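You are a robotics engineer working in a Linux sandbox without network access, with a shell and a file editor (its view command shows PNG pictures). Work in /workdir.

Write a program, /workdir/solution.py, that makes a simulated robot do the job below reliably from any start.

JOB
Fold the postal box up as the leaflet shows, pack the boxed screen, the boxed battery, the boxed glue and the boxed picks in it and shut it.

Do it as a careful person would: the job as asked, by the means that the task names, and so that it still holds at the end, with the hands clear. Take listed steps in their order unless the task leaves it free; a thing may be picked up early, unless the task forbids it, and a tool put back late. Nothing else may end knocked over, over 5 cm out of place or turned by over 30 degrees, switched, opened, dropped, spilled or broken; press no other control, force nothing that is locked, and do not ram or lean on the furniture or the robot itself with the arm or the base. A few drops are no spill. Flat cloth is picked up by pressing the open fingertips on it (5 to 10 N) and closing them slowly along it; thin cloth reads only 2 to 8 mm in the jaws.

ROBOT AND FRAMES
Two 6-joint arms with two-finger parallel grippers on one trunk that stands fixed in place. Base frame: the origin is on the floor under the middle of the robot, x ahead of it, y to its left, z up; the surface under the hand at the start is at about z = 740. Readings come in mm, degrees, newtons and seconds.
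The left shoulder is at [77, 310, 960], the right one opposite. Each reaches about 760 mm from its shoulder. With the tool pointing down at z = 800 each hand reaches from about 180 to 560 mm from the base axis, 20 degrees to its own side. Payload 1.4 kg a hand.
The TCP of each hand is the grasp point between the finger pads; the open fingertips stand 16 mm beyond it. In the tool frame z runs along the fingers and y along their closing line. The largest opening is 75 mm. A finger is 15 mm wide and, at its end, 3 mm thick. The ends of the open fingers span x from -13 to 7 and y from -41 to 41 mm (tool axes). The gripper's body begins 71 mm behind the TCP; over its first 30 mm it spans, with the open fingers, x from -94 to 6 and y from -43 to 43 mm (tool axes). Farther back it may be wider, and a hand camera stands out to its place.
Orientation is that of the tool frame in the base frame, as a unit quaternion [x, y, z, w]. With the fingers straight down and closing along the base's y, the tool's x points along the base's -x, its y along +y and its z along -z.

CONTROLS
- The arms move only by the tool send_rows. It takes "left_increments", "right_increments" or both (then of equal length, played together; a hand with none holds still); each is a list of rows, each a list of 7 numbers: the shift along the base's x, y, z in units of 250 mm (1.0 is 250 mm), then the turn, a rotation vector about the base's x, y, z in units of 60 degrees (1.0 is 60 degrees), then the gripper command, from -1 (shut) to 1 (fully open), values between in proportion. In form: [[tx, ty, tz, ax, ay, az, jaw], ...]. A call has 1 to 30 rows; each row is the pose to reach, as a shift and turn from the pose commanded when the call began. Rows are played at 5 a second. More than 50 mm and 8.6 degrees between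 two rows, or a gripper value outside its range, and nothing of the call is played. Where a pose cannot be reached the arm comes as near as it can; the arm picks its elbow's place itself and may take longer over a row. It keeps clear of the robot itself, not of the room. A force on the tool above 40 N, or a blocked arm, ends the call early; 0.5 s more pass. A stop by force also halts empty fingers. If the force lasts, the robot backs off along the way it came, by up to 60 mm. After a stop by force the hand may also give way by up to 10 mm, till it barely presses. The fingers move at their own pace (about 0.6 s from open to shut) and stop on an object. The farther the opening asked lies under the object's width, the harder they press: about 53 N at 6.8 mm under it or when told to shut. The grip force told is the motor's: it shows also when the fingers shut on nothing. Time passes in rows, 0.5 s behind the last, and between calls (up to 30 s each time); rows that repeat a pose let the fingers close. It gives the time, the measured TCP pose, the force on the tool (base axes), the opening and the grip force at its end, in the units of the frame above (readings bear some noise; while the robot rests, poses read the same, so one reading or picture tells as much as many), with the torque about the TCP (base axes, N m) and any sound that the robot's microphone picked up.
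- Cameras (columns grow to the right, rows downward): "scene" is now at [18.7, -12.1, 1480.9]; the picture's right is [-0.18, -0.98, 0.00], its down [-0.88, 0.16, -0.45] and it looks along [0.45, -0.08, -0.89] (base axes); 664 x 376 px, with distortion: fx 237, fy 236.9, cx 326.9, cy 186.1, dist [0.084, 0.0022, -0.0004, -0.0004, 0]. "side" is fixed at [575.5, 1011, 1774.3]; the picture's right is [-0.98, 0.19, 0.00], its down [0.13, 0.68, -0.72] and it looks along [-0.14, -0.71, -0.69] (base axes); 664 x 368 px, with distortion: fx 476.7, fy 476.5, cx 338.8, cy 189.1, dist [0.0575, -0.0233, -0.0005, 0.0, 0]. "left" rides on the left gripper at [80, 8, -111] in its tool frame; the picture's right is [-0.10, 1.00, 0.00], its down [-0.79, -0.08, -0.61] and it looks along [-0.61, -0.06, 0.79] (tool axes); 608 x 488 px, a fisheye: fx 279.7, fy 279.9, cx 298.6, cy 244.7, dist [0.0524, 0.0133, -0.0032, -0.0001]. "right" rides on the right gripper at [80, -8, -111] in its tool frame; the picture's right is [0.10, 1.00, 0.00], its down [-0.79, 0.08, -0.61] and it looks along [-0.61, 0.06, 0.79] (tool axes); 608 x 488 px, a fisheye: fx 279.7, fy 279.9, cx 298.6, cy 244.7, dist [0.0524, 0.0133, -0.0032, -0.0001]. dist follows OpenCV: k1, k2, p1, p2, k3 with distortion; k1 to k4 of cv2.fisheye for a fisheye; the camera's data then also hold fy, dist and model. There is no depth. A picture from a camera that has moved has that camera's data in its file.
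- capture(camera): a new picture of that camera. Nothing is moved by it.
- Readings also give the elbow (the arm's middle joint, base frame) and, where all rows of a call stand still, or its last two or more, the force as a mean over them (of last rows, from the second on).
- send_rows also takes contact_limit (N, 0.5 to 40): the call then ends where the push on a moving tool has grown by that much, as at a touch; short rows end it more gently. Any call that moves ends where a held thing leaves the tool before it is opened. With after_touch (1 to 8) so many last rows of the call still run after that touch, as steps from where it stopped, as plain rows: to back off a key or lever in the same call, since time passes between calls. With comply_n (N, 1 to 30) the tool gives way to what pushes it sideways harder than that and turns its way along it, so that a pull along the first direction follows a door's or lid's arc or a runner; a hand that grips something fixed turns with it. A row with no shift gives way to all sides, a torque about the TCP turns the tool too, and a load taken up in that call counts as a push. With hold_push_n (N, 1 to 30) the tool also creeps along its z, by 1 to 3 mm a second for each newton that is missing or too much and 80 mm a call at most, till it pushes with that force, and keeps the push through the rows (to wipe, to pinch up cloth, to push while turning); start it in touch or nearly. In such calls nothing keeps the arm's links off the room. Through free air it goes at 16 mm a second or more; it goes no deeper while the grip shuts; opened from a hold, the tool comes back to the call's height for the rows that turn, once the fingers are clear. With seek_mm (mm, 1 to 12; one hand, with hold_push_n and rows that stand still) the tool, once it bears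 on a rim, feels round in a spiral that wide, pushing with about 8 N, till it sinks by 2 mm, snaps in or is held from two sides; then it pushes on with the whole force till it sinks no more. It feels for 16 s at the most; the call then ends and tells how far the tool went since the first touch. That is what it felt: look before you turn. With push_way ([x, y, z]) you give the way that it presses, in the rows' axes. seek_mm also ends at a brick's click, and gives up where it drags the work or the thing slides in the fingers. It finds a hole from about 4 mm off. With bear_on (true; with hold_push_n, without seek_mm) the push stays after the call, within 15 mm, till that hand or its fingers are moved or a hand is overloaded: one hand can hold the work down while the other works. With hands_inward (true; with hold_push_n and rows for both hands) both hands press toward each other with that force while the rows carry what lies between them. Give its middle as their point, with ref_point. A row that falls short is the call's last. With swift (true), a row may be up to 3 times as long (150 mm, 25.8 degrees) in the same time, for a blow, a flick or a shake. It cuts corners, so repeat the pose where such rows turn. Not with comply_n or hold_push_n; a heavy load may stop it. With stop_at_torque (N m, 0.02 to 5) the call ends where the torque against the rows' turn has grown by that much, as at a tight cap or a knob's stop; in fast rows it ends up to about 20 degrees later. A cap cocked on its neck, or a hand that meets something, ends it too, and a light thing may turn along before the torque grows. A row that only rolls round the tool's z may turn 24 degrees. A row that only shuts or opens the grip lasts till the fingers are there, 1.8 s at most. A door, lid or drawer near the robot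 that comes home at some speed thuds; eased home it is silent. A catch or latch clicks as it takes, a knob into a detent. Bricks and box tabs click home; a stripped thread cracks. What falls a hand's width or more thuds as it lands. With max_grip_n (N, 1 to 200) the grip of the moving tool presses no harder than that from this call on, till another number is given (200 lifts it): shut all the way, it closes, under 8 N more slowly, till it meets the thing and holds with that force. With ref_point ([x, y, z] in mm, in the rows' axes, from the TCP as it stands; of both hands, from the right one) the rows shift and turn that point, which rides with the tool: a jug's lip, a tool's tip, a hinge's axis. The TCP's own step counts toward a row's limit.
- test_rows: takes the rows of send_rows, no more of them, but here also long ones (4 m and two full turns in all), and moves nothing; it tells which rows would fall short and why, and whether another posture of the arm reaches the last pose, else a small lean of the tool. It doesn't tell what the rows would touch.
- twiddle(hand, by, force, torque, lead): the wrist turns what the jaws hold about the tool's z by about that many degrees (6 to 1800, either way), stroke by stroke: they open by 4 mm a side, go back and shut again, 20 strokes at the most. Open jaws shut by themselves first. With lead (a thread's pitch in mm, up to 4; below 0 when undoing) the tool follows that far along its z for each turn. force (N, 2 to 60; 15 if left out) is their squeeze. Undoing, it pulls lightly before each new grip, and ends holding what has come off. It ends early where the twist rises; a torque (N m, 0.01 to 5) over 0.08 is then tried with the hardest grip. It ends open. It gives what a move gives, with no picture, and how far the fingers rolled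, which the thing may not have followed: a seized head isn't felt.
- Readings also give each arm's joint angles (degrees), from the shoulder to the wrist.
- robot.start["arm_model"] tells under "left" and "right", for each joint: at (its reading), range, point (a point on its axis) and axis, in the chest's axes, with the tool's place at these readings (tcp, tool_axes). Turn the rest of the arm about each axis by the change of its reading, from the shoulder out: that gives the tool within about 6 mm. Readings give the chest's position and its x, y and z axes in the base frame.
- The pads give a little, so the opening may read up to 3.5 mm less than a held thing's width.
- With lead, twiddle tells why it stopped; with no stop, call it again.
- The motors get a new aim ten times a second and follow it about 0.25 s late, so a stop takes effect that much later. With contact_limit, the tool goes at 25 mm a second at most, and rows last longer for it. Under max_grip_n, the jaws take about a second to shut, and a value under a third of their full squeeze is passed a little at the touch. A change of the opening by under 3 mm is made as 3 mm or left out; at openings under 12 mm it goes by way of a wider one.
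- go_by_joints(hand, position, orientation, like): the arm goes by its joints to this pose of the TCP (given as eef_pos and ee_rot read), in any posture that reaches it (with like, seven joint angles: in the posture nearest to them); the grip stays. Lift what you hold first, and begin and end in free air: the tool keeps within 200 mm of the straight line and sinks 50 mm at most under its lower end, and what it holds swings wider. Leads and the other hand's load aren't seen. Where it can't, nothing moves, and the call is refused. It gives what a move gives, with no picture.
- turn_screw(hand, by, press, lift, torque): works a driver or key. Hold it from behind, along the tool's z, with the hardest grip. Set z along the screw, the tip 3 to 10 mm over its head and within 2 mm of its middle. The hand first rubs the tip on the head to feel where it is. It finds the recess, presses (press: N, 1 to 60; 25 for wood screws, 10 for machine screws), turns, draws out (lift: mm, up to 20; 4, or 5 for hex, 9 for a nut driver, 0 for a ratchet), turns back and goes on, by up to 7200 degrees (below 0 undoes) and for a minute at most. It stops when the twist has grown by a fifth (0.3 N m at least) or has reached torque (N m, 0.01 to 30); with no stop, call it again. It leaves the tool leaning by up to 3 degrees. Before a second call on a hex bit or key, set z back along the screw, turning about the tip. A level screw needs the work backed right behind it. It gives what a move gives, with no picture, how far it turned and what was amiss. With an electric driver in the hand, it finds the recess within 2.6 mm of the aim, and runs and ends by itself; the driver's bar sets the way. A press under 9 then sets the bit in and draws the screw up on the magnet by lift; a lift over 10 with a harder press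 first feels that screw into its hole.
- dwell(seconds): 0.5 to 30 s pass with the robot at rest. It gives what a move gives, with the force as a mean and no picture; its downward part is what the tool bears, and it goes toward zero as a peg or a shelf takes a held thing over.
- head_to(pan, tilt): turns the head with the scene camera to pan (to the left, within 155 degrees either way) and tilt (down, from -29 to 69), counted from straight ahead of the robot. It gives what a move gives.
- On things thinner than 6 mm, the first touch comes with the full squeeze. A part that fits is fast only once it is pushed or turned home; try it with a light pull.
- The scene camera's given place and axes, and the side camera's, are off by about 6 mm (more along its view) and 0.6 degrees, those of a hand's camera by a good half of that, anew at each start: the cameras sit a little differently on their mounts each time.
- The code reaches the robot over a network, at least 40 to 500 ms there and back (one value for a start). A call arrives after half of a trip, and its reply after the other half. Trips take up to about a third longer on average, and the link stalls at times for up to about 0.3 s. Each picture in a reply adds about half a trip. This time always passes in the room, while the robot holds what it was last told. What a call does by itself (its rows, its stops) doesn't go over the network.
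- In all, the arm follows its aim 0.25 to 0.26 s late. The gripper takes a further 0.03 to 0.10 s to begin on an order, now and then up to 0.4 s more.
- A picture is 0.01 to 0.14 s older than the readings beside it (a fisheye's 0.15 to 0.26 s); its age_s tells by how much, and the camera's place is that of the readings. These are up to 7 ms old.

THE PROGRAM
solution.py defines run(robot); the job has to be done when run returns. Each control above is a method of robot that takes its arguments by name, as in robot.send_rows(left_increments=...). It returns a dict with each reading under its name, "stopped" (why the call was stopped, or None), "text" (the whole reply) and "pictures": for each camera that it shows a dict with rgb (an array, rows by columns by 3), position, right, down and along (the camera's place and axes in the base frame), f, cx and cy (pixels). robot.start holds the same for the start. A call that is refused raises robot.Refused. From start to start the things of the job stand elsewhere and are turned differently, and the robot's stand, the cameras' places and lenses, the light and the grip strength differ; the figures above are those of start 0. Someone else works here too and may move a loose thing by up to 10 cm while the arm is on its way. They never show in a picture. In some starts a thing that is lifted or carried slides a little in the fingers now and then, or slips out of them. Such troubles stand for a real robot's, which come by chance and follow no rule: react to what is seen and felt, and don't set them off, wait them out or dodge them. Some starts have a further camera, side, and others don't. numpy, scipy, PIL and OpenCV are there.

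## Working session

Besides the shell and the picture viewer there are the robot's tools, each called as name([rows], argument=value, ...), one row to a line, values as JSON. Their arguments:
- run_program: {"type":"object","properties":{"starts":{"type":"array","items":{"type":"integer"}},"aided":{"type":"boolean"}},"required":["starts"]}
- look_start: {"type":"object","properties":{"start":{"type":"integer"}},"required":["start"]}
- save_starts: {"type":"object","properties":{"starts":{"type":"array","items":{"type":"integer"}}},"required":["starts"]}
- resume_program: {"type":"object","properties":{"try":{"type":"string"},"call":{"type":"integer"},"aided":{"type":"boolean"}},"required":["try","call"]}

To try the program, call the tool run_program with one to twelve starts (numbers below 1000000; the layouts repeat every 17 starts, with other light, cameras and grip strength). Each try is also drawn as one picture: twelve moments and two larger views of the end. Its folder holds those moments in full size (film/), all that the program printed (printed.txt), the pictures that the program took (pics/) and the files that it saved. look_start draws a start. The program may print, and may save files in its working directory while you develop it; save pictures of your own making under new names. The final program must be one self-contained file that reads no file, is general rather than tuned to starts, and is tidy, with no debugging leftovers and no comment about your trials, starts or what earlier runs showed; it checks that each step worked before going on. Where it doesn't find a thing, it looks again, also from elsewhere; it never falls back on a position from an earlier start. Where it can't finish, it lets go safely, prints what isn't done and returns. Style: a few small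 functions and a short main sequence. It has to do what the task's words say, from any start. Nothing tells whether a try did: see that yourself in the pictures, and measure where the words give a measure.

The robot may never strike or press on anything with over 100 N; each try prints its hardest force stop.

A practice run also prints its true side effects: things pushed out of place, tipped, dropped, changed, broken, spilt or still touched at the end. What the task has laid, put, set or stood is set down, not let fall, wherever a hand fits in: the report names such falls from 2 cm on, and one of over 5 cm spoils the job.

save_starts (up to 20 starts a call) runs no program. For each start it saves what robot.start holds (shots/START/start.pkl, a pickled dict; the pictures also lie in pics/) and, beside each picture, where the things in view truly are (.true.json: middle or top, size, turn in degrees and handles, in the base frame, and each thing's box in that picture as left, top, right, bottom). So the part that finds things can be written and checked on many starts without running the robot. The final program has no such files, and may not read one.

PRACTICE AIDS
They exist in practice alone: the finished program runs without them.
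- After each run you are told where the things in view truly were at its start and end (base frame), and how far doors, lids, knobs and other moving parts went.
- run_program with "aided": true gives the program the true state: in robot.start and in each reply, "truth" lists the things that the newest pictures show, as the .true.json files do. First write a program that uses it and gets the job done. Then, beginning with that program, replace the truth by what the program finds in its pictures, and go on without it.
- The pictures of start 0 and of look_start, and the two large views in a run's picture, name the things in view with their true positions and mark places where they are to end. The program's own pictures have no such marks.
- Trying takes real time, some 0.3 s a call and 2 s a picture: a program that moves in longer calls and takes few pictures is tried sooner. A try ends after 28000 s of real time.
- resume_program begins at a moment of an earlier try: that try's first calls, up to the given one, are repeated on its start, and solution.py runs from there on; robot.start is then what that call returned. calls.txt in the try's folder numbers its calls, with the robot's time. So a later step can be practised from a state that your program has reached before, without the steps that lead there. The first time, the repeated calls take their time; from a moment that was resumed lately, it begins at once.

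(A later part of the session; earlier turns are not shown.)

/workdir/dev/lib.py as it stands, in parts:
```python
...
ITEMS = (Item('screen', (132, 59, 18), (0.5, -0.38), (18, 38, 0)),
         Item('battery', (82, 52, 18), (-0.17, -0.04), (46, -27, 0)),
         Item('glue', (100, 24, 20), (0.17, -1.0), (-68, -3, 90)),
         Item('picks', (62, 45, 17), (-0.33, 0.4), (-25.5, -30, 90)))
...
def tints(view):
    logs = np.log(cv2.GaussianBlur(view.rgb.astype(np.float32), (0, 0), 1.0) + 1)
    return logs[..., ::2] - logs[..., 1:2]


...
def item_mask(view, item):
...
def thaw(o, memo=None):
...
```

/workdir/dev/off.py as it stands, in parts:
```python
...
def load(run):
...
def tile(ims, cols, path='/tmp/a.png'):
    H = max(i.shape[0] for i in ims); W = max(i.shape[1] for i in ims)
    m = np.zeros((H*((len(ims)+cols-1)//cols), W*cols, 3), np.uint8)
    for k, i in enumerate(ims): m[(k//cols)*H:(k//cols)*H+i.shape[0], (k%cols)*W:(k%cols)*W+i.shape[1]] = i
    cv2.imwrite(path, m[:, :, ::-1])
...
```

View /workdir/runs/086_start91/film.png

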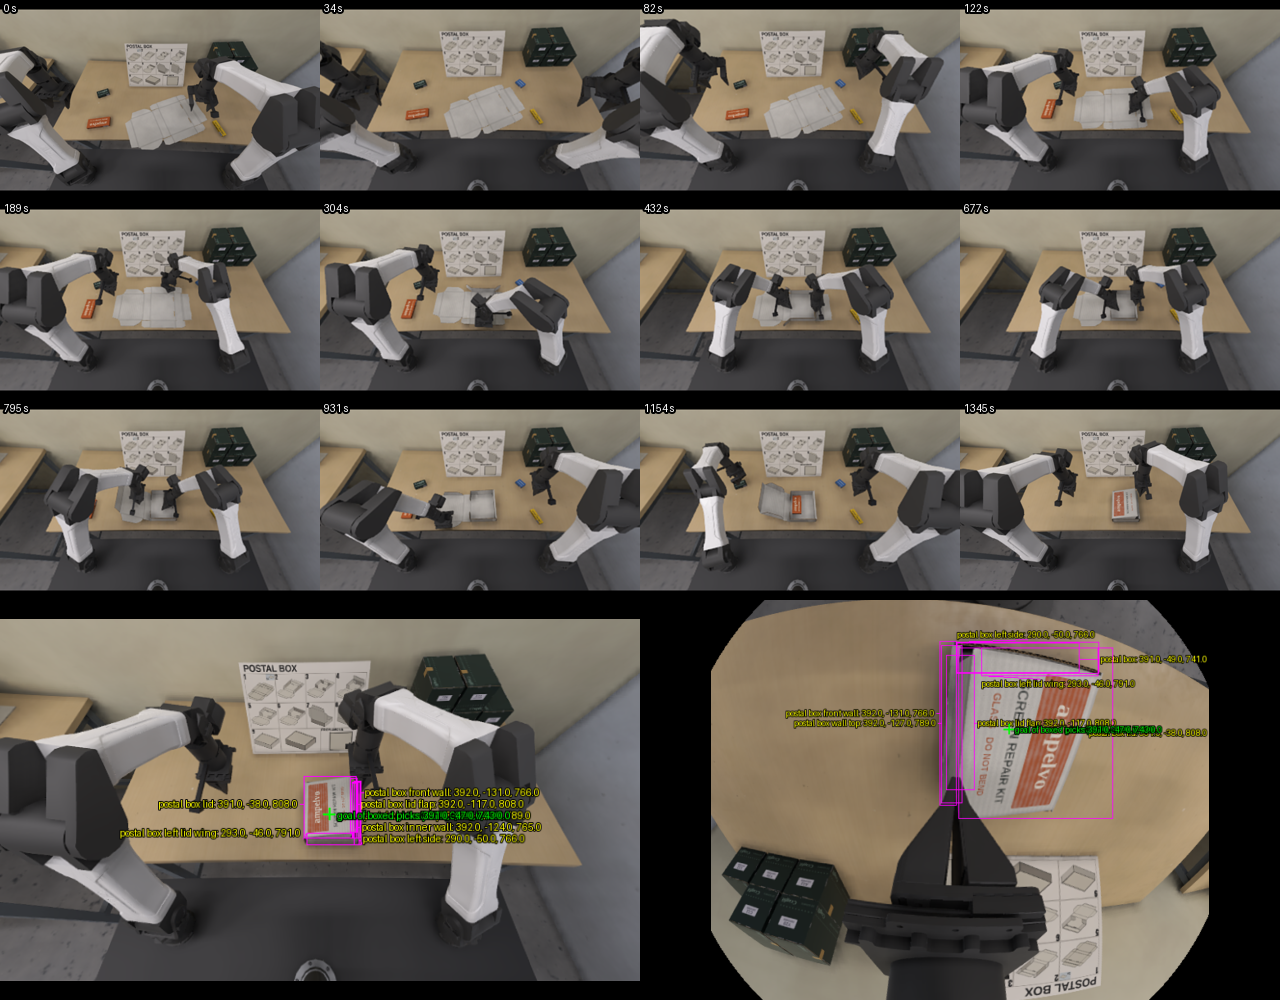

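View /tmp/a.png

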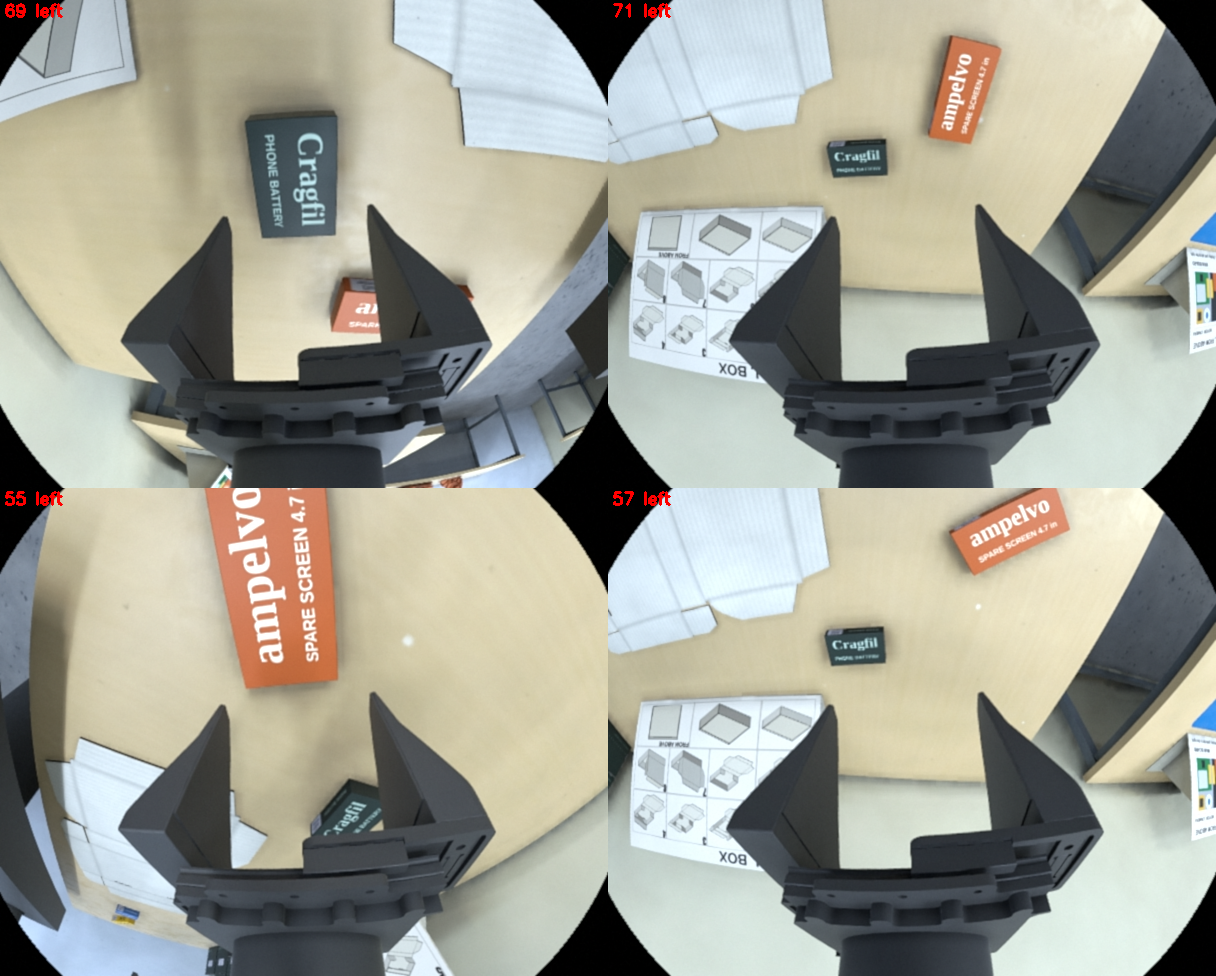

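```bash
cd /workdir/dev && cat py lib.py; cat d_dev.py; cat t14.py; ls t*.py; head -30 t16.py t15.py
```

```text
#!/bin/bash
cd /workdir/dev; PYTHONPATH=.:$PYTHONPATH exec python3 "$@"
"""Fold a postal box from its flat blank, pack four small boxes into it and shut it.

The arms and cameras are first calibrated on the blank. From then on one hand holds the box while the other
folds, and after every step a model of the box is fitted to a picture to see that the step has worked.
Lengths are in mm, angles in degrees and forces in newtons.
"""
import collections
import contextlib
import copy
import functools
import itertools
import re

import numpy as np
import cv2
from scipy.optimize import least_squares
from scipy.spatial.transform import Rotation

# ---------------------------------------------------------------- geometry

X, Y, Z = np.eye(3)
DOWN = np.diag([-1.0, 1.0, -1.0])
HANDS = ('left', 'right')
TABLE = 740.0


def vec(*a):
    return np.array(a, float)


def unit(v):
    return v / np.linalg.norm(v)


def sin(a):
    return np.sin(np.radians(a))


def cos(a):
    return np.cos(np.radians(a))


def angle(y, x):
    return np.degrees(np.arctan2(y, x))


def wrap(a):
    return (a + 180) % 360 - 180


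def grid(x, y, z):
    """Points on a level plane, with rows along x and columns along y."""
    return np.stack(np.broadcast_arrays(x[:, None], y, z), -1)


def rot(v):
    """Rotation matrix of a rotation vector in degrees."""
    return cv2.Rodrigues(np.radians(np.asarray(v, float)))[0]


def rotvec(R):
    return Rotation.from_matrix(R).as_rotvec(degrees=True)


class Chain:
    """Forward and inverse kinematics of one arm, from the robot's own arm model."""
    JOINTS = [0, 1, 3, 4, 5, 6]
    HOME = vec(0, 0, 90, 90, 90, 0)

    def __init__(self, start, hand):
        m = start['arm_model'][hand]
        C, o = np.array(start['chest axes']).T, np.array(start['chest position'])
        self.at = np.array(m['at'])[self.JOINTS]
        self.limits = np.array(m['range'])[self.JOINTS]
        self.points = np.array(m['point'])[self.JOINTS] @ C.T + o
        self.axes = np.array([unit(C @ m['axis'][j]) for j in self.JOINTS])
        self.tcp = C @ m['tcp'] + o
        self.tool = rot(rotvec(C @ np.array(m['tool_axes']).T))
        self.tcp, self.tool, self.points, self.axes = self.forward(self.HOME)
        self.at = self.HOME

    def forward(self, q):
        R, t, points, axes = np.eye(3), np.zeros(3), [], []
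        for a, c, d in zip(self.axes, self.points, q - self.at):
            points.append(R @ c + t)
            axes.append(R @ a)
            Q = rot(a * d)
            t, R = t + R @ (c - Q @ c), R @ Q
        return R @ self.tcp + t, R @ self.tool, np.array(points), np.array(axes)

    def inverse(self, p, R):
        """Joint angles of the elbow-up posture, or None out of reach."""
        base, shoulder, elbow, wrist, bend = self.points[:5]
        knot = vec(wrist[0], wrist[1], bend[2])
        w = p + R @ self.tool.T @ (knot - self.tcp) - base
        azimuth = angle(w[1], w[0])
        R = rot(-Z * azimuth) @ R
        pitch = angle(-R[2, 2], R[0, 2])
        side = np.degrees(np.arcsin(np.clip(R[1, 2], -1, 1)))
        rest = (rot(Y * (pitch - 90)) @ rot(X * side) @ DOWN).T @ R
        link = wrist[2] - bend[2]
        r = np.hypot(w[0], w[1]) - link * cos(pitch) - (shoulder - base)[0]
        z = w[2] + link * sin(pitch) - (shoulder - base)[2]
        upper, fore = (elbow - shoulder)[2], np.hypot(*(wrist - elbow)[[0, 2]])
        c = (r * r + z * z - upper ** 2 - fore ** 2) / (2 * upper * fore)
        if abs(c) > 0.985:
            return None
        knee = np.degrees(np.arccos(c))
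        lift = angle(r, z) - angle(fore * sin(knee), upper + fore * c)
        knee += angle(*(wrist - elbow)[[2, 0]])
        signs = np.sign([self.axes[0, 2], 1, 1, 1, self.axes[4, 0], -self.axes[5, 2]])
        turn = vec(azimuth, lift, knee - 90, pitch - lift - knee, side, angle(rest[1, 0], rest[0, 0]))
        return self.HOME + signs * turn


# ---------------------------------------------------------------- the arms

TIP = vec(0, 0, 16)
WRIST = vec(-44, 0, -166.3)
NEAREST = vec(229, -np.inf, -np.inf)


class Halt(Exception):
    """The job can't go on."""


class Slipped(Halt):
    """What the hand held is gone."""


class Arm:
    """One arm. Its poses are those of the fingertips, with the arm's estimated errors taken out."""
    # joint zeros (6), give under the arm's weight (4), camera shift (3) and turn (3), base shift (3) and tilt (2)
    PRIOR = np.r_[np.zeros(6), 0.05, 0.05, 0.5, 0.58, np.zeros(10), -1]
    SPREAD = np.r_[[2.0] * 6, 0.02, 0.02, 0.15, 0.15, [3.0] * 3, [0.35] * 3, [6.0] * 3, 1, 1]
    STIFFNESS = vec(200, 320, 250, 15, 15, 10)

    def __init__(self, start, hand):
        self.hand, self.side = hand, 1 if hand == 'left' else -1
        self.chain = Chain(start, hand)
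        self.errors = self.PRIOR.copy()
        self.opening, self.white, self.end = 75.0, None, None
        self.read(start)
        self.aim, self.adrift = self.motors, False

    def read(self, reply):
        h = self.hand
        self.motors = np.array(reply[h + '_eef_pos']), Rotation.from_quat(reply[h + '_ee_rot']).as_matrix()
        self.joints = np.array(reply[h + '_joint angles'])[Chain.JOINTS]
        self.force = np.array(reply[h + '_contact_force'])
        self.width = reply[h + '_width']

    def weight_torques(self, q):
        p, R, points, axes = self.chain.forward(q)
        wrist = p + R @ WRIST
        masses = [(1, (points[1] + points[2]) / 2, 1.4), (2, (points[2] + points[3]) / 2, 1.0),
                  (3, (points[3] + wrist) / 2, 0.45), (4, wrist + 20 * R[:, 2], 0.4), (5, wrist + 80 * R[:, 2], 0.7)]
        lever = [sum(m * (c - points[j]) for k, c, m in masses if k >= j) for j in range(6)]
        return (np.cross(lever, -0.00981 * Z) * axes).sum(1)

    def joint_errors(self, q, errors):
        return errors[:6] + np.r_[0, errors[6:10], 0] * self.weight_torques(q)

    def mounting(self, errors):
        """How the arm's base truly stands: a turn and a shift."""
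        T, base = rot([errors[19], errors[20], 0]), self.chain.points[0]
        return T, base - T @ base + errors[16:19]

    def true_pose(self, motors, q, errors=None):
        errors = self.errors if errors is None else errors
        p0, R0 = self.chain.forward(q)[:2]
        p1, R1 = self.chain.forward(q + self.joint_errors(q, errors))[:2]
        R, (T, t) = R1 @ R0.T @ motors[1], self.mounting(errors)
        return T @ (motors[0] + p1 - p0 + R @ TIP) + t, T @ R

    @property
    def pose(self):
        return self.true_pose(self.motors, self.joints)

    @property
    def goal(self):
        """The pose last asked for."""
        q = self.chain.inverse(*self.aim)
        return self.true_pose(self.aim, self.joints if q is None else q)

    def joints_for(self, p, R):
        T, t = self.mounting(self.errors)
        q = self.chain.inverse(T.T @ (p - R @ TIP - t), T.T @ R)
        return None if q is None else q - self.joint_errors(q, self.errors)

    def margin(self, p, R):
        """Degrees that the pose leaves to the nearest joint limit or a straight elbow; negative if out of reach."""
        q, (low, high) = self.joints_for(p, R), self.chain.limits.T
        return -99.0 if q is None else min(*(q - low), *(high - q), 0.35 * (q[2] - 22))

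    def bearing(self, p):
        return angle(*(p - self.chain.points[0])[1::-1])

    def eased(self, p, R):
        """The turn R, leaned away from the arm's base as little as it takes to leave the joints some room."""
        axis = unit(np.cross(p - self.chain.points[0], Z))
        return max((rot(axis * lean) @ R for lean in range(0, 58, 3)), key=lambda Q: min(self.margin(p, Q), 7))

    def motor_pose(self, p, R):
        if self.margin(p, R) < 0.3:
            raise Halt(f'the {self.hand} hand cannot reach {np.round(p)}')
        p, R = self.chain.forward(self.joints_for(p, R))[:2]
        return np.maximum(p, NEAREST), R

    def pressing(self, p, R, force, at=None):
        """The pose to ask for so that the soft joints press with a force at a pose."""
        at = p if at is None else at
        q = self.chain.inverse(*self.motor_pose(p, R))
        points, axes = self.chain.forward(q)[2:]
        give = np.degrees(1 / self.STIFFNESS) + np.r_[0, self.errors[6:10], 0]
        q = q + give * (np.cross((at - points) / 1000, force) * axes).sum(1)
        return self.true_pose(self.chain.forward(q)[:2], q)

    def rows(self, poses):
        rows, (p0, R0) = [], self.aim
        for p, R, opening in poses:
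            p, R = self.motor_pose(p, R)
            rows.append(np.r_[(p - p0) / 250, rotvec(R @ R0.T) / 60, np.clip(opening / 37.5 - 1, -1, 1)].tolist())
        return rows


def blend(a, b, t):
    return a[0] + (b[0] - a[0]) * t, rot(rotvec(b[1] @ a[1].T) * t) @ a[1]


def spaced(ways, step):
    """The arms' ways in even steps that keep pace with each other."""
    tracks = {arm: [] for arm in ways}
    at = {arm: (*arm.goal, arm.opening) for arm in ways}
    for k in range(max(map(len, ways.values()))):
        to = {arm: (*way[min(k, len(way) - 1)], at[arm][2]) for arm, way in ways.items()}
        turns = {a: np.linalg.norm(rotvec(to[a][1] @ at[a][1].T)) for a in ways}
        n = max(max(np.linalg.norm(to[a][0] - at[a][0]) / step, turns[a] / min(7.5, step)) for a in ways)
        for t in np.linspace(0, 1, max(1, int(np.ceil(n))) + 1)[1:]:
            for arm in ways:
                tracks[arm].append((*blend(at[arm], to[arm], t), at[arm][2] + (to[arm][2] - at[arm][2]) * t))
        at = to
    return tracks


class Rig:
    """Both arms and the cameras."""

    def __init__(self, robot):
        self.robot = robot
        self.left, self.right = self.arms = [Arm(robot.start, h) for h in HANDS]
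        self.scene_errors, self.table_edge, self.clicks = np.zeros(6), None, 0

    def call(self, control, **arguments):
        try:
            return getattr(self.robot, control)(**arguments)
        except self.robot.Refused as refusal:
            raise Halt(refusal) from None

    def take(self, reply):
        self.clicks += str(reply.get('heard')).count('click')
        for arm in self.arms:
            arm.read(reply)
        return reply

    def move(self, ways, step=35.0, rest=0, carrying=False, **options):
        """Lead each arm in ways through its list of (place, turn[, opening]); return why it stopped early, if so.

        Card that slides out of the fingers stops a call too; unless something is carried, the rest is then played.
        """
        while True:
            goals = {arm: [arm.goal] for arm in self.arms}
            tracks = {arm: t + t[-1:] * rest for arm, t in spaced(ways, step).items()}
            total = len(tracks[next(iter(ways))])
            size = int(np.ceil(total / np.ceil(total / 30)))
            for k in range(0, total, size):
                stopped = self.play({arm: t[k:k + size] for arm, t in tracks.items()}, options)
                if stopped:
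                    break
            if not stopped or carrying or 'left the tool' not in stopped:
                return stopped
            row = min(k + int(re.search(r'\d+', stopped)[0]), total - 1)
            ways, rest = goals | {arm: t[row:] for arm, t in tracks.items()}, 0

    def follow(self, ways, **options):
        """A move that has to go through."""
        stopped = self.move(ways, **options)
        if stopped:
            raise (Slipped if 'left the tool' in stopped else Halt)(stopped)

    def travel(self, arm, to, height=110, exact=True, **options):
        """Up from where the hand is, across and down to a pose; the hand turns the way its joints allow."""
        ends = [(vec(p[0], p[1], max(p[2], TABLE + height)), R) for p, R in (arm.pose, to[:2])]
        first, last = ((p, arm.eased(p, R)) for p, R in ends)
        q = [arm.chain.inverse(*arm.motor_pose(*pose)) for pose in (first, last)]
        between = [(blend(first, last, t)[0], arm.chain.forward(q[0] + (q[1] - q[0]) * t)[1]) for t in (1 / 3, 2 / 3)]
        across = [(p, arm.eased(p, R)) for p, R in between] if np.abs(q[1] - q[0]).max() > 50 else []
        way = [(*first, arm.opening), *across, (*last, *to[2:])]
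        self.follow({arm: way + [to] * exact}, **options)

    def play(self, tracks, options):
        rows = {arm.hand + '_increments': arm.rows(t) for arm, t in tracks.items()}
        reply = self.take(self.call('send_rows', **rows, **options))
        short = any('out of reach' in key for key in reply)
        for arm in self.arms:
            if arm in tracks:
                arm.opening = tracks[arm][-1][2]
            if reply['stopped'] or short:
                arm.aim, arm.adrift = arm.motors, True
            elif arm in tracks:
                arm.aim = arm.motor_pose(*tracks[arm][-1][:2])
        if short:
            raise Halt('an arm is in the way of the robot itself')
        return reply['stopped']

    def anchor(self, arm):
        """After a stop the pose that the robot holds as commanded is only roughly known: set it anew, in free air."""
        if arm.adrift:
            (p, R), like = arm.aim, np.insert(arm.joints, 2, 0)
            self.take(self.call('go_by_joints', hand=arm.hand, position=p.tolist(), like=like.tolist(),
                                orientation=Rotation.from_matrix(R).as_quat().tolist()))
            arm.adrift = False

    def look(self, arm=None):
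        name = arm.hand if arm else 'scene'
        return View(self.call('capture', camera=name)['pictures'][name], self, arm)


# ---------------------------------------------------------------- the cameras

class View:
    """A picture with its camera's place."""

    def __init__(self, picture, rig, arm):
        self.data, self.rgb, self.arm = picture, picture['rgb'], arm
        self.given = np.array(picture['position']), np.array([picture[k] for k in ('right', 'down', 'along')]).T
        if arm:
            self.motors, self.joints, self.width = arm.motors, arm.joints, arm.width
        self.place, self.axes = self.camera(arm.errors if arm else rig.scene_errors)

    def camera(self, errors):
        place, axes = self.given
        if not self.arm:
            return place + errors[:3], rot(errors[3:]) @ axes
        p0, R0 = self.motors
        p, R = self.arm.true_pose(self.motors, self.joints, errors)
        return p + R @ (R0.T @ (place - p0) - TIP + errors[10:13]), R @ rot(errors[13:16]) @ R0.T @ axes

    def project(self, points, camera=None):
        place, axes = camera or (self.place, self.axes)
        x, y, z = np.moveaxis((points - place) @ axes, -1, 0)
        c, k = self.data, self.data['dist']
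        if c['model'] == 'fisheye':
            r = np.hypot(x, y) + 1e-9
            t = np.arctan2(r, z)
            s = t * np.polyval([k[3], k[2], k[1], k[0], 1], t * t) / r
            u, v = x * s, y * s
        else:
            x, y = x / z, y / z
            r2 = x * x + y * y
            s = np.polyval([k[4], k[1], k[0], 1], r2)
            u = x * s + 2 * k[2] * x * y + k[3] * (r2 + 2 * x * x)
< truncated lines 365-1832 >
...rn _play(self, tracks, options)
Rig.play = play


def local_names(box):
    n, f = ('r', 'l') if box.side > 0 else ('l', 'r')
    d = {'B': 'back', 'L': 'lid', 'FL': 'flap', 'F': 'front', 'T': 'top', 'I': 'inner'}
    for k, name in (('S', 'side'), ('EF', 'front ear'), ('EB', 'back ear'), ('W', 'wing')):
        d[k + n], d[k + f] = 'near ' + name, 'far ' + name
    return d
def true_angles(box, truth):
    names = local_names(box)
    return {names[SHORT[t['name'][11:]]]: t['now'] for t in truth or [] if 'now' in t}
def abbr(n): return ''.join(w[0] for w in n.split()).upper() if ' ' in n else n
def true_box(truth):
    return ' '.join(f"{t['centre'][0]:.0f},{t['centre'][1]:.0f},{t['centre'][2]:.0f} {t['yaw']:.0f} t{t['tilt']:.0f}" for t in truth or [] if t['name'] == 'postal box')
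def report(job, view, box, share, choices=()):
    t = true_angles(box, job.rig.robot.truth)
    job.rig.robot.views[-1].update(prior=freeze(job.box), choices=choices, white=getattr(view.arm, 'white', None))
    asked = {n for c in choices for n in c[0]}
    print(f'[{job.rig.robot.n}] look {view.arm.hand[0] if view.arm else 'S'} {box.origin[:2]} {box.turn:.1f} q{share:.2f} | {true_box(job.rig.robot.truth)} |',
          ' '.join(f"{abbr(n)} {a:.0f}/{t[n]:.0f}" if n in t else f'{abbr(n)} {a:.0f}' for n, a in box.angles.items() if n in asked or abs(a - t.get(n, a)) > 7))
NOTES = True
def note(job, arm, text, cams=None):
    t = {}; last = job.rig.robot.last
    if not NOTES: return log(f'  . [{job.rig.robot.n}] {text}: tip {job.tip(arm)} F {job.box.axes.T @ arm.force} w {arm.width:.1f}')
    for a in cams or [arm]:
        job.rig.look(a); t.update(true_angles(job.box, job.rig.robot.truth))
    print(f'[{job.rig.robot.n}] {text}: tip {job.tip(arm)} F {job.box.axes.T @ arm.force} w {arm.width:.1f} g {last[arm.hand + "_finger_force"]:.0f} | {true_box(job.rig.robot.truth)} |',
          ' '.join(f'{abbr(n)} {a:.0f}' for n, a in t.items() if abs(a) > 0.6))

def log(*a): print(*a, flush=True)
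def report_item(packer, tag, item, miss, spot):
    t = [t for t in packer.rig.robot.truth or [] if t['name'] == 'boxed ' + item.name]
    if spot is None and tag == 'scan': return
    print(f'[{packer.rig.robot.n}] {tag} {item.name} miss {miss:.1f} {spot} |', t and f"{t[0]['centre']} {wrap(2 * (t[0]['yaw'] + 90)) / 2} t{t[0]['tilt']}")


# ================================================================ development harness
import sys, pickle, base64, traceback, time
np.set_printoptions(precision=1, suppress=True, linewidth=220)
SHORT = {'back wall': 'B', 'lid': 'L', 'right lid wing': 'Wr', 'left lid wing': 'Wl', 'right back ear': 'EBr', 'left back ear': 'EBl', 'lid flap': 'FL',
         'right side': 'Sr', 'left side': 'Sl', 'front wall': 'F', 'right front ear': 'EFr', 'left front ear': 'EFl', 'wall top': 'T', 'inner wall': 'I'}

class Tap:
    """Counts and logs the calls."""
    def __init__(self, robot, n=0):
        self.r, self.n, self.start, self.Refused = robot, n, robot.start, robot.Refused
        self.views = []; self.truth = None; self.last = robot.start
    def __getattr__(self, name):
        def call(**kw):
            rep = getattr(self.r, name)(**kw); self.n += 1
            if name == 'capture': self.truth = rep.get('truth')
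            elif name != 'test_rows':
                self.last = rep
                if rep.get('stopped'): print(f'   [{self.n}] stopped:', rep['stopped'][:40] if 'as was asked' in rep['stopped'] else rep['stopped'][:250])
                for k in rep:
                    if k not in self.start and not k.startswith('stop') and k not in ('truth', 'taken') and 'joints allow' not in k and 'mean force' not in k: print(f'   [{self.n}]', k, str(rep[k])[:250])
            return rep
        return call

def truth_line(truth):
    if not truth: return ''
    a = {SHORT[t['name'][11:]]: t['now'] for t in truth if 'now' in t}
    b = [f"box {t['centre']} {t['yaw']:.0f} t{t['tilt']:.0f}" for t in truth if t['name'] == 'postal box']
    return ' '.join(b) + ' ' + ' '.join(f'{k}={a[k]:.0f}' for k in sorted(a) if abs(a[k]) > 0.6)

_look = Rig.look
def look(self, arm=None):
    v = _look(self, arm)
    if isinstance(self.robot, Tap):
        ok, buf = cv2.imencode('.png', v.rgb)
        self.robot.views.append(dict(n=self.robot.n, hand=arm.hand if arm else None, png=buf.tobytes(), data={k: x for k, x in v.data.items() if k != 'rgb'},
                                 place=v.place, axes=v.axes, truth=self.robot.truth, read=self.robot.last and {k: x for k, x in self.robot.last.items() if k not in ('pictures', 'truth', 'text')},
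                                 errors=[a.errors for a in self.arms] + [self.scene_errors]))
    return v
Rig.look = look

def snap(rig, tag, *arms, side=False):
    """Pictures for the log, with the truth."""
    seen = {}
    if side:
        try: rig.robot.capture(camera='side'); seen.update({t['name']: t for t in rig.robot.truth or []})
        except rig.robot.Refused: pass
    for a in arms or [None]:
        rig.look(a); seen.update({t['name']: t for t in rig.robot.truth or []})
    print(f'[{rig.robot.n}] {tag}:', truth_line(list(seen.values())))
    return seen

def mark(rig, name, state, text=''):
    robot = rig.robot; rig.robot = None
    open(f'ck_{name}.pkl', 'wb').write(pickle.dumps((robot.n, freeze(state))))
    rig.robot = robot
    print(f'[{robot.n}] == {name} {text}', flush=True)

def freeze(o, memo=None):
    memo = {} if memo is None else memo
    if id(o) in memo: return memo[id(o)]
    if type(o).__name__ in ('Rig', 'Arm', 'Chain', 'Folder', 'Box', 'Packer'):
        d = memo[id(o)] = {'__cls__': type(o).__name__}
        d.update({k: freeze(v, memo) for k, v in o.__dict__.items()}); return d
    if type(o).__name__ == 'View': return None
    if type(o).__name__ == 'Step': return {'__step__': tuple(o)}
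    if type(o).__name__ == 'Item': return '@' + o.name
    if isinstance(o, (list, tuple)): return type(o)(freeze(v, memo) for v in o)
    if isinstance(o, dict): return {freeze(k): freeze(v, memo) for k, v in o.items()}
    return o

def thaw(o, memo=None):
    memo = {} if memo is None else memo
    if id(o) in memo: return memo[id(o)]
    if isinstance(o, dict) and '__step__' in o: return Step(*o['__step__'])
    if isinstance(o, dict) and '__cls__' in o:
        x = memo[id(o)] = object.__new__(globals()[o['__cls__']])
        x.__dict__.update({k: thaw(v, memo) for k, v in o.items() if k != '__cls__'}); return x
    if isinstance(o, str) and o[:1] == '@': return next(i for i in ITEMS if i.name == o[1:])
    if isinstance(o, (list, tuple)): return type(o)(thaw(v, memo) for v in o)
    if isinstance(o, dict): return {thaw(k): thaw(v, memo) for k, v in o.items()}
    return o

def run(robot):
    old = sys.stdout; sys.stdout = open('log.txt', 'w')
    n, state = (0, None) if not CHECKPOINT else pickle.loads(base64.b64decode(CHECKPOINT))
    tap = Tap(robot, n)
    try:
        main(tap, thaw(state))
    except Exception:
        traceback.print_exc(file=sys.stdout)
    finally:
        sys.stdout.close(); sys.stdout = old
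        pickle.dump(tap.views, open('views.pkl', 'wb'))

def _box(lo, hi, n=(5, 5, 3)):
    return np.stack(np.meshgrid(*[np.linspace(a, b, k) for a, b, k in zip(lo, hi, n)]), -1).reshape(-1, 3)
def hand_cloud(opening):
    f = [(x, s * (opening / 2 + t), -d) for d, t, x0 in ((0, 1.5, -5), (20, 6, -22), (40, 16, -39), (62, 28, -57)) for x in (x0, (x0 + 6) / 2, 6) for s in (-1, 1)]
    f = np.array(f, float); f[:, 1] = f[:, 1].clip(-55, 55)
    return np.vstack([f, _box((-94, -50, -117), (6, 50, -87), (7, 7, 3)), _box((-79, -35, -215), (-9, 35, -117), (4, 4, 6)), _box((68, -22, -148), (105, 22, -112), (3, 3, 3)), _box((6, -8, -130), (70, 8, -115), (4, 2, 2))])
def arm_cloud(arm, p, R, opening):
    """p, R: motor TCP pose."""
    q = arm.chain.inverse(p, R)
    if q is None: return p[None], -99
    pts = arm.chain.forward(q)[2]
    fore = pts[2] + np.linspace(0.3, 1, 6)[:, None] * (pts[3] - pts[2])
    fore = (fore[:, None] + 35 * np.vstack([np.eye(3), -np.eye(3)])).reshape(-1, 3)
    return np.vstack([hand_cloud(opening) @ R.T + p + R @ TIP, fore]), np.minimum(q - arm.chain.limits[:, 0], arm.chain.limits[:, 1] - q).min()
_play = Rig.play
def play(self, tracks, options):
    from scipy.spatial import cKDTree
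    worst = [999, 999, 999]
    n = len(next(iter(tracks.values())))
    for k in sorted({*range(0, n, 2), n - 1}):
        cl = []
        for a in self.arms:
            c, m = arm_cloud(a, *(a.motor_pose(*tracks[a][k][:2]) if a in tracks else a.aim), a.opening); cl.append(c)
            if a in tracks:
                d = np.maximum(c - [150, 999, 855], [0, -999, 770] - c).clip(0)
                worst[1], worst[2] = min(worst[1], np.linalg.norm(d, axis=1).min()), min(worst[2], m)
        worst[0] = min(worst[0], cKDTree(cl[0]).query(cl[1])[0].min())
    if worst[0] < 35 or worst[1] < 20 or worst[2] < 2.5: print(f'   [{self.robot.n + 1}] TIGHT hands {worst[0]:.0f} platform {worst[1]:.0f} joints {worst[2]:.0f}')
    return _play(self, tracks, options)
Rig.play = play


def local_names(box):
    n, f = ('r', 'l') if box.side > 0 else ('l', 'r')
    d = {'B': 'back', 'L': 'lid', 'FL': 'flap', 'F': 'front', 'T': 'top', 'I': 'inner'}
    for k, name in (('S', 'side'), ('EF', 'front ear'), ('EB', 'back ear'), ('W', 'wing')):
        d[k + n], d[k + f] = 'near ' + name, 'far ' + name
    return d
def true_angles(box, truth):
    names = local_names(box)
    return {names[SHORT[t['name'][11:]]]: t['now'] for t in truth or [] if 'now' in t}
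def abbr(n): return ''.join(w[0] for w in n.split()).upper() if ' ' in n else n
def true_box(truth):
    return ' '.join(f"{t['centre'][0]:.0f},{t['centre'][1]:.0f},{t['centre'][2]:.0f} {t['yaw']:.0f} t{t['tilt']:.0f}" for t in truth or [] if t['name'] == 'postal box')
def report(job, view, box, share, choices=()):
    t = true_angles(box, job.rig.robot.truth)
    job.rig.robot.views[-1].update(prior=freeze(job.box), choices=choices, white=getattr(view.arm, 'white', None))
    asked = {n for c in choices for n in c[0]}
    print(f'[{job.rig.robot.n}] look {view.arm.hand[0] if view.arm else 'S'} {box.origin[:2]} {box.turn:.1f} q{share:.2f} | {true_box(job.rig.robot.truth)} |',
          ' '.join(f"{abbr(n)} {a:.0f}/{t[n]:.0f}" if n in t else f'{abbr(n)} {a:.0f}' for n, a in box.angles.items() if n in asked or abs(a - t.get(n, a)) > 7))
NOTES = True
def note(job, arm, text, cams=None):
    t = {}; last = job.rig.robot.last
    if not NOTES: return log(f'  . [{job.rig.robot.n}] {text}: tip {job.tip(arm)} F {job.box.axes.T @ arm.force} w {arm.width:.1f}')
    for a in cams or [arm]:
        job.rig.look(a); t.update(true_angles(job.box, job.rig.robot.truth))
    print(f'[{job.rig.robot.n}] {text}: tip {job.tip(arm)} F {job.box.axes.T @ arm.force} w {arm.width:.1f} g {last[arm.hand + "_finger_force"]:.0f} | {true_box(job.rig.robot.truth)} |',
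          ' '.join(f'{abbr(n)} {a:.0f}' for n, a in t.items() if abs(a) > 0.6))

def log(*a): print(*a, flush=True)
def report_item(packer, tag, item, miss, spot):
    t = [t for t in packer.rig.robot.truth or [] if t['name'] == 'boxed ' + item.name]
    if spot is None and tag == 'scan': return
    print(f'[{packer.rig.robot.n}] {tag} {item.name} miss {miss:.1f} {spot} |', t and f"{t[0]['centre']} {wrap(2 * (t[0]['yaw'] + 90)) / 2} t{t[0]['tilt']}")
from off import *
import sys
ims=[]
for a in sys.argv[1:]:
    run,ns=a.split(':'); rig,V=load(run)
    for n in map(int,ns.split(',')):
        v=next(v for v in V if v.n==n)
        box,share=perceive(v,v.prior,v.choices)
        im=cv2.resize(np.ascontiguousarray(v.rgb),None,fx=1.5,fy=1.5,interpolation=cv2.INTER_CUBIC)
        E=box.placed(box.edges(v.place)); ok,uv,nn=find_edges(v,*E,3); P=v.project(E[0]); good=ok.copy(); good[ok]=np.abs(((P[ok]-uv)*nn).sum(1))<1.5
        vis=np.isfinite(edge_profiles(v,*E,1)[2]).all(1)
        for u,g,s in zip(P,good,vis):
            if s: cv2.circle(im,tuple(np.round(((u+.5)*1.5-.5)*16).astype(int).tolist()),20,(0,200,0) if g else (255,0,0),-1,cv2.LINE_AA,4)
        im=im[:540,130:780].copy(); cv2.putText(im,f'{run[-2:]} {n} {share:.2f}',(4,16),0,0.55,(255,0,0),2); ims.append(im)
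tile(ims,3)
t1.py
t10.py
t11.py
t12.py
t13.py
t14.py
t15.py
t16.py
t2.py
t3.py
t4.py
t5.py
t6.py
t7.py
t8.py
t9.py
tr.py
tuck_ok.py
==> t16.py <==
from off import *
import sys, glob, os, re
from multiprocessing import Pool
def one(run):
    rig, V = load(run); out = []
    txt = open(f'/workdir/runs/{run}/log.txt').read()
    ns = {int(n) for n in re.findall(r'\[(\d+)\] scan', txt)}
    for v in V:
        if v.n not in ns: continue
        v.arm.white = next(w.white for w in V if w.arm is v.arm and w.white is not None)
        d = v.axes @ (v.given[1].T @ v.motors[1][:, 2]); near = vec(380, 380 * v.arm.side, TABLE)
        for item in ITEMS:
            miss, spot = find_item(v, item, near, 300, 1.5)
            t = [t for t in v.truth if t['name'] == 'boxed ' + item.name]
            if spot is not None and (not t or np.linalg.norm(spot[:2] - t[0]['centre'][:2]) > 30): out.append((round(miss, 1), run, v.n, v.arm.hand, item.name, spot.round().tolist()))
    return out
if __name__ == '__main__':
    runs = [os.path.basename(d) for r in sys.argv[1:] for d in sorted(glob.glob(f'/workdir/runs/{r}*'))]
    with Pool(2) as p: R = sum(p.map(one, runs, 1), [])
    for r in sorted(R)[:15]: print(r)

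==> t15.py <==
from off import *
import sys, glob, os, time
from multiprocessing import Pool
def old(view, box, choices): return perceive(view, box, choices)
def new(view, box, choices):
    seeds = [register(view, box)] + [register(view, box.changed(box.axes[:, 0] * u), (), (5, 3)) for u in (-6, -3, 0, 3, 6)]
    box = max(seeds, key=lambda fit: fit[1])[0]
    for some in choices:
        box = box.changed(angles=best_shape(view, box, some))
    return register(view, box, [name for name in PANELS if box.angles[name] and name not in box.locked], (5, 3, 3))
def one(run):
    rig, V = load(run); out = []
    for v in V:
        if not v.arm or v.prior is None or not v.truth: continue
        t = [t for t in v.truth if t['name'] == 'postal box']
        if not t: continue
        row = []
        for f in (old, new):
            t0 = time.process_time(); b, q = f(v, v.prior, v.choices); ta = true_angles(b, v.truth); asked = {n for c in v.choices for n in c[0]}
            row.append([*(b.spot[:2] - t[0]['centre'][:2]), wrap(b.spot[2] - t[0]['yaw']), q, max([abs(b.angles[n] - ta[n]) for n in asked if n in ta], default=0), time.process_time() - t0])
        out.append((v.n, v.arm.hand, row))
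    return run, out
if __name__ == '__main__':
    runs = [os.path.basename(d) for r in sys.argv[1:] for d in sorted(glob.glob(f'/workdir/runs/{r}*'))]
    with Pool(2) as p: R = p.map(one, runs, 1)
    pickle.dump(R, open('/tmp/t15.pkl', 'wb'))
    E = []; tags = []
    for run, out in R:
        A = np.array([o[2] for o in out])
        for h in HANDS:
```

```bash
cd /workdir/dev && cat off.py; cat > t17.py <<'EOF'
from off import *
import sys
ims=[]
for a in sys.argv[2:]:
    run,ns=a.split(':'); rig,V=load(run)
    item=next(i for i in ITEMS if i.name==sys.argv[1])
    for n in map(int,ns.split(',')):
        v=next(v for v in V if v.n==n)
        v.arm.white = next((w.white for w in V if w.arm is v.arm and w.white is not None), None)
        if v.arm.white is None:
            st=thaw(pickle.load(open(f'/workdir/runs/{run}/ck_99.pkl','rb'))[1]); v.arm.white=getattr(st[1].rig,v.arm.hand).white
        m=item_mask(v,item); t=tints(v)-v.arm.white
        print(v.arm.white, np.percentile(v.rgb[...,1],85))
        im=v.rgb.copy(); im[m>0.5]=(im[m>0.5]*0.4+np.array([150,0,150])).astype(np.uint8); ims.append(cv2.resize(im[:300,150:450],None,fx=2,fy=2,interpolation=cv2.INTER_NEAREST))
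        for r,c in ((200,280),(150,265),(130,300),(104,290),(108,290),(114,290),(170,340),(170,345),(170,245),(240,300),(100,270),(90,290)): print(r,c,v.rgb[r,c],t[r,c].round(2).tolist(),m[r,c])
tile(ims,2)
EOF
./py t17.py battery 086_start80:69,334
```

```text
from lib import *
import lib
def load(run):
    s = int(run.split('start')[1].split('_')[0]) % 17
    st = pickle.load(open(f'/workdir/shots/{s}/start.pkl', 'rb'))
    class R: start = st
    rig = Rig(R); out = []
    for e in pickle.load(open(f'/workdir/runs/{run}/views.pkl', 'rb')):
        if e['read']: rig.take(e['read'])
        rig.left.errors, rig.right.errors, rig.scene_errors = [np.r_[x, np.zeros(5)] if len(x) == 16 else x for x in e['errors']]
        pic = dict(e['data'], rgb=cv2.imdecode(np.frombuffer(e['png'], np.uint8), 1))
        v = View(pic, rig, getattr(rig, e['hand']) if e['hand'] else None); v.n = e['n']; v.truth = e['truth']; v.prior = thaw(e.get('prior')); v.choices = e.get('choices'); v.white = e.get('white')
        out.append(v)
    return rig, out
def tile(ims, cols, path='/tmp/a.png'):
    H = max(i.shape[0] for i in ims); W = max(i.shape[1] for i in ims)
    m = np.zeros((H*((len(ims)+cols-1)//cols), W*cols, 3), np.uint8)
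    for k, i in enumerate(ims): m[(k//cols)*H:(k//cols)*H+i.shape[0], (k%cols)*W:(k%cols)*W+i.shape[1]] = i
    cv2.imwrite(path, m[:, :, ::-1])
def overlay(v, box, sc=1.0):
    im = cv2.resize(np.ascontiguousarray(v.rgb), None, fx=sc, fy=sc, interpolation=cv2.INTER_CUBIC)
    P = box.placed(box.edges(v.place))[0]
    for u in v.project(P): cv2.circle(im, tuple(np.round(((u + .5) * sc - .5) * 16).astype(int).tolist()), 14, (255, 0, 0), -1, cv2.LINE_AA, 4)
    cv2.putText(im, str(v.n), (4, 16), 0, 0.55, (255, 0, 0), 2)
    return im
[-0.1  0.1] 219.0
200 280 [100 123 129] [-0.11999999731779099, -0.0] 1.0
150 265 [ 79  98 103] [-0.12999999523162842, 0.0] 1.0
130 300 [62 76 82] [-0.11999999731779099, 0.029999999329447746] 1.0
104 290 [124 120 104] [0.10999999940395355, -0.1899999976158142] 0.0
108 290 [108 104  92] [0.10999999940395355, -0.17000000178813934] 0.0
114 290 [67 67 58] [0.07999999821186066, -0.1899999976158142] 0.0
170 340 [150 145 126] [0.10999999940395355, -0.18000000715255737] 0.0
170 345 [166 160 140] [0.10999999940395355, -0.1899999976158142] 0.0
170 245 [145 139 120] [0.11999999731779099, -0.1899999976158142] 0.0
240 300 [182 178 160] [0.10000000149011612, -0.1599999964237213] 0.0
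100 270 [139 134 114] [0.11999999731779099, -0.20999999344348907] 0.0
90 290 [143 138 117] [0.11999999731779099, -0.20999999344348907] 0.0
[-0.1  0.1] 197.0
200 280 [121 153 157] [-0.12999999523162842, -0.029999999329447746] 1.0
150 265 [46 62 65] [-0.20999999344348907, 0.0] 1.0
130 300 [51 64 68] [-0.14000000059604645, 0.009999999776482582] 1.0
104 290 [133 128 112] [0.11999999731779099, -0.18000000715255737] 0.0
108 290 [133 129 113] [0.11999999731779099, -0.18000000715255737] 0.0
114 290 [123 120 104] [0.10999999940395355, -0.18000000715255737] 0.0
170 340 [147 139 119] [0.12999999523162842, -0.20999999344348907] 0.0
170 345 [149 141 117] [0.12999999523162842, -0.23000000417232513] 0.0
170 245 [128 123 105] [0.11999999731779099, -0.20999999344348907] 0.0
240 300 [50 57 53] [-0.019999999552965164, -0.12999999523162842] 1.0
100 270 [132 128 111] [0.10999999940395355, -0.1899999976158142] 0.0
90 290 [48 46 41] [0.12999999523162842, -0.18000000715255737] 0.0
```

View /tmp/a.png

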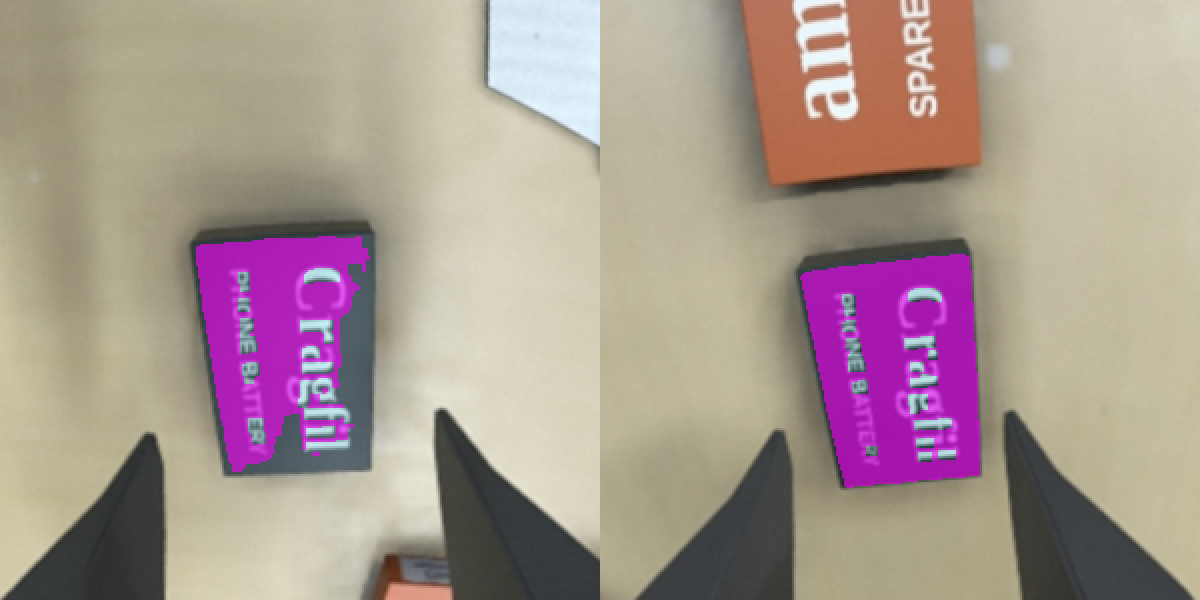

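```bash
cd /workdir/dev && python3 vw.py 086_start91 2 1.3 100,0,560,380 449 457 465 467; cat tuck_ok.py | head -20; grep -h 'tucked\|ajar\|lid over' ../runs/08[246]*/log.txt | cut -c1-170 | grep 'tucked' | awk '{print}' | head -40
```

```text
4 (988, 1196, 3)
def rear(lean, press=0.0, push=0.0, off=0.0, z=35):
    lower = vec(84 + off, z)
    return astride(lower + 75 * vec(-cos(lean), sin(lean)), lower, (0, -press), (-push, 0))

def main(robot, job):
    rig = job.rig; rig.robot = robot
    F, B = job.front, job.back
    v, z = job.box.on('flap', (0, 307, 0))[1:]
    pair = lambda v, z, *forces: astride((v, z), (v - 22, z - 60), *forces)
    job.go(F, pair(v - 45, z + 25), pair(v, z + 15), pair(v, z), step=10, rest=2)
    path = ((astride((-69, 110), (-91, 50), (1.5, -1.5)), rear(44, 1.5, 1.5)),
            (astride((-66, 100), (-88, 40), (2.5, -1)), rear(42, 1.5, 2.5)),
            (astride((-61.5, 95), (-82.8, 37), (3.5, -1), (3, 0)), rear(38, 1.5, 6)),
            (astride((-63, 84), (-82.8, 34), (3.5, -1), (3, -1)), rear(33, 1.5, 6)),
            (astride((-65, 70), (-82.8, 31), (3.5, -1), (3, -1)), rear(28, 2, 6)),
            (astride((-67, 54), (-82.8, 28), (3.5, -2), (3, -1)), rear(22, 3, 6)))
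    rig.move({F: job.way(F, [p[0] for p in path]), B: job.way(B, [p[1] for p in path])}, step=7, rest=2)
    note(job, F, f'B {job.tip(B)[1:]} {(job.box.axes.T @ B.force)[1:]}', [F])
    mark(rig, 'tucked', job)
    f, b = astride((-85, 58), (-100, 32)), rear(16, 6, 0)
  . [530] tucked: tip [-20.5 -74.4  35.9] F [-0.9 -4.  -0.5] w 32.2
  . [446] tucked: tip [-21.3 -74.9  34. ] F [ 1.3 -5.3 -0.2] w 33.4
  . [448] tucked: tip [-19.2 -75.   36.5] F [-0.2 -5.1 -0.6] w 32.2
  . [534] tucked: tip [-20.3 -74.7  35.2] F [-1.2 -4.8 -0.9] w 33.7
  . [434] tucked: tip [-20.1 -75.4  34.4] F [ 0.7 -3.9 -1.9] w 33.5
  . [441] tucked: tip [-20.2 -75.6  34.3] F [ 0.8 -4.1 -1.7] w 32.9
  . [455] tucked: tip [-20.7 -74.5  34.4] F [ 0.2 -5.6 -1.4] w 33.3
  . [504] tucked: tip [-19.6 -75.   35.4] F [ 1.  -5.1 -0.9] w 32.9
  . [517] tucked: tip [-20.4 -74.3  34.5] F [ 1.7 -5.9 -0.5] w 32.2
  . [469] tucked: tip [-20.6 -75.5  35.1] F [ 0.8 -4.4 -0.8] w 33.0
  . [540] tucked: tip [-19.8 -75.5  36.4] F [ 1.2 -4.6 -1.9] w 33.1
  . [549] tucked: tip [-19.8 -74.9  36.1] F [ 1.7 -5.9 -1.5] w 32.8
  . [446] tucked: tip [-21.2 -74.7  35.8] F [-0.6 -3.3 -1.3] w 32.6
  . [445] tucked: tip [-20.3 -74.2  36.5] F [-0.5 -3.2 -0.5] w 33.2
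  . [446] tucked: tip [-20.3 -74.2  35.6] F [ 2.5 -4.2 -1.7] w 32.9
  . [443] tucked: tip [-21.1 -74.5  34.6] F [-1.6 -5.  -1.3] w 32.4
  . [441] tucked: tip [-19.7 -74.8  35.4] F [-0.2 -4.6 -0.4] w 32.8
  . [564] tucked: tip [-20.1 -75.1  35. ] F [ 0.1 -4.7 -1.4] w 32.9
  . [434] tucked: tip [-19.5 -75.7  34.8] F [-0.6 -5.9 -0.7] w 32.9
  . [450] tucked: tip [-20.8 -74.7  37.4] F [ 0.4 -4.  -1.3] w 32.1
  . [457] tucked: tip [-20.4 -75.3  35.3] F [-0.8 -3.6 -1.2] w 33.0
  . [513] tucked: tip [-20.2 -75.2  35.7] F [-2.1 -3.3 -1.5] w 32.9
  . [508] tucked: tip [-20.7 -74.7  35.6] F [ 1.7 -4.5 -1. ] w 32.9
  . [468] tucked: tip [-19.9 -75.1  35.4] F [-0.4 -3.3 -1.6] w 32.7
  . [550] tucked: tip [-20.9 -74.4  34.4] F [ 1.4 -6.7 -0.9] w 32.8
  . [493] tucked: tip [-19.5 -74.5  35.8] F [ 2.  -3.8 -0.8] w 33.0
  . [510] tucked: tip [-19.5 -75.   36. ] F [-1.8 -3.1 -0.8] w 32.7
  . [528] tucked: tip [-19.6 -75.6  35.5] F [ 0.4 -4.  -0.8] w 32.5
  . [482] tucked: tip [-19.6 -76.1  36. ] F [-0.1 -5.2 -0.5] w 32.9
  . [433] tucked: tip [-19.5 -76.   35.5] F [-1.3 -4.8 -0.6] w 33.7
  . [504] tucked: tip [-20.6 -74.9  34.5] F [ 2.  -4.1 -1.1] w 33.7
  . [501] tucked: tip [-20.4 -74.8  37.2] F [ 2.  -4.9 -1. ] w 32.5
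  . [504] tucked: tip [-20.3 -75.   34.3] F [-0.9 -3.5 -0.1] w 33.7
  . [459] tucked: tip [-20.  -75.6  33.7] F [-0.8 -3.8 -1.2] w 33.0
  . [525] tucked: tip [-19.8 -74.8  35.5] F [-0.4 -2.5 -0.7] w 33.0
```

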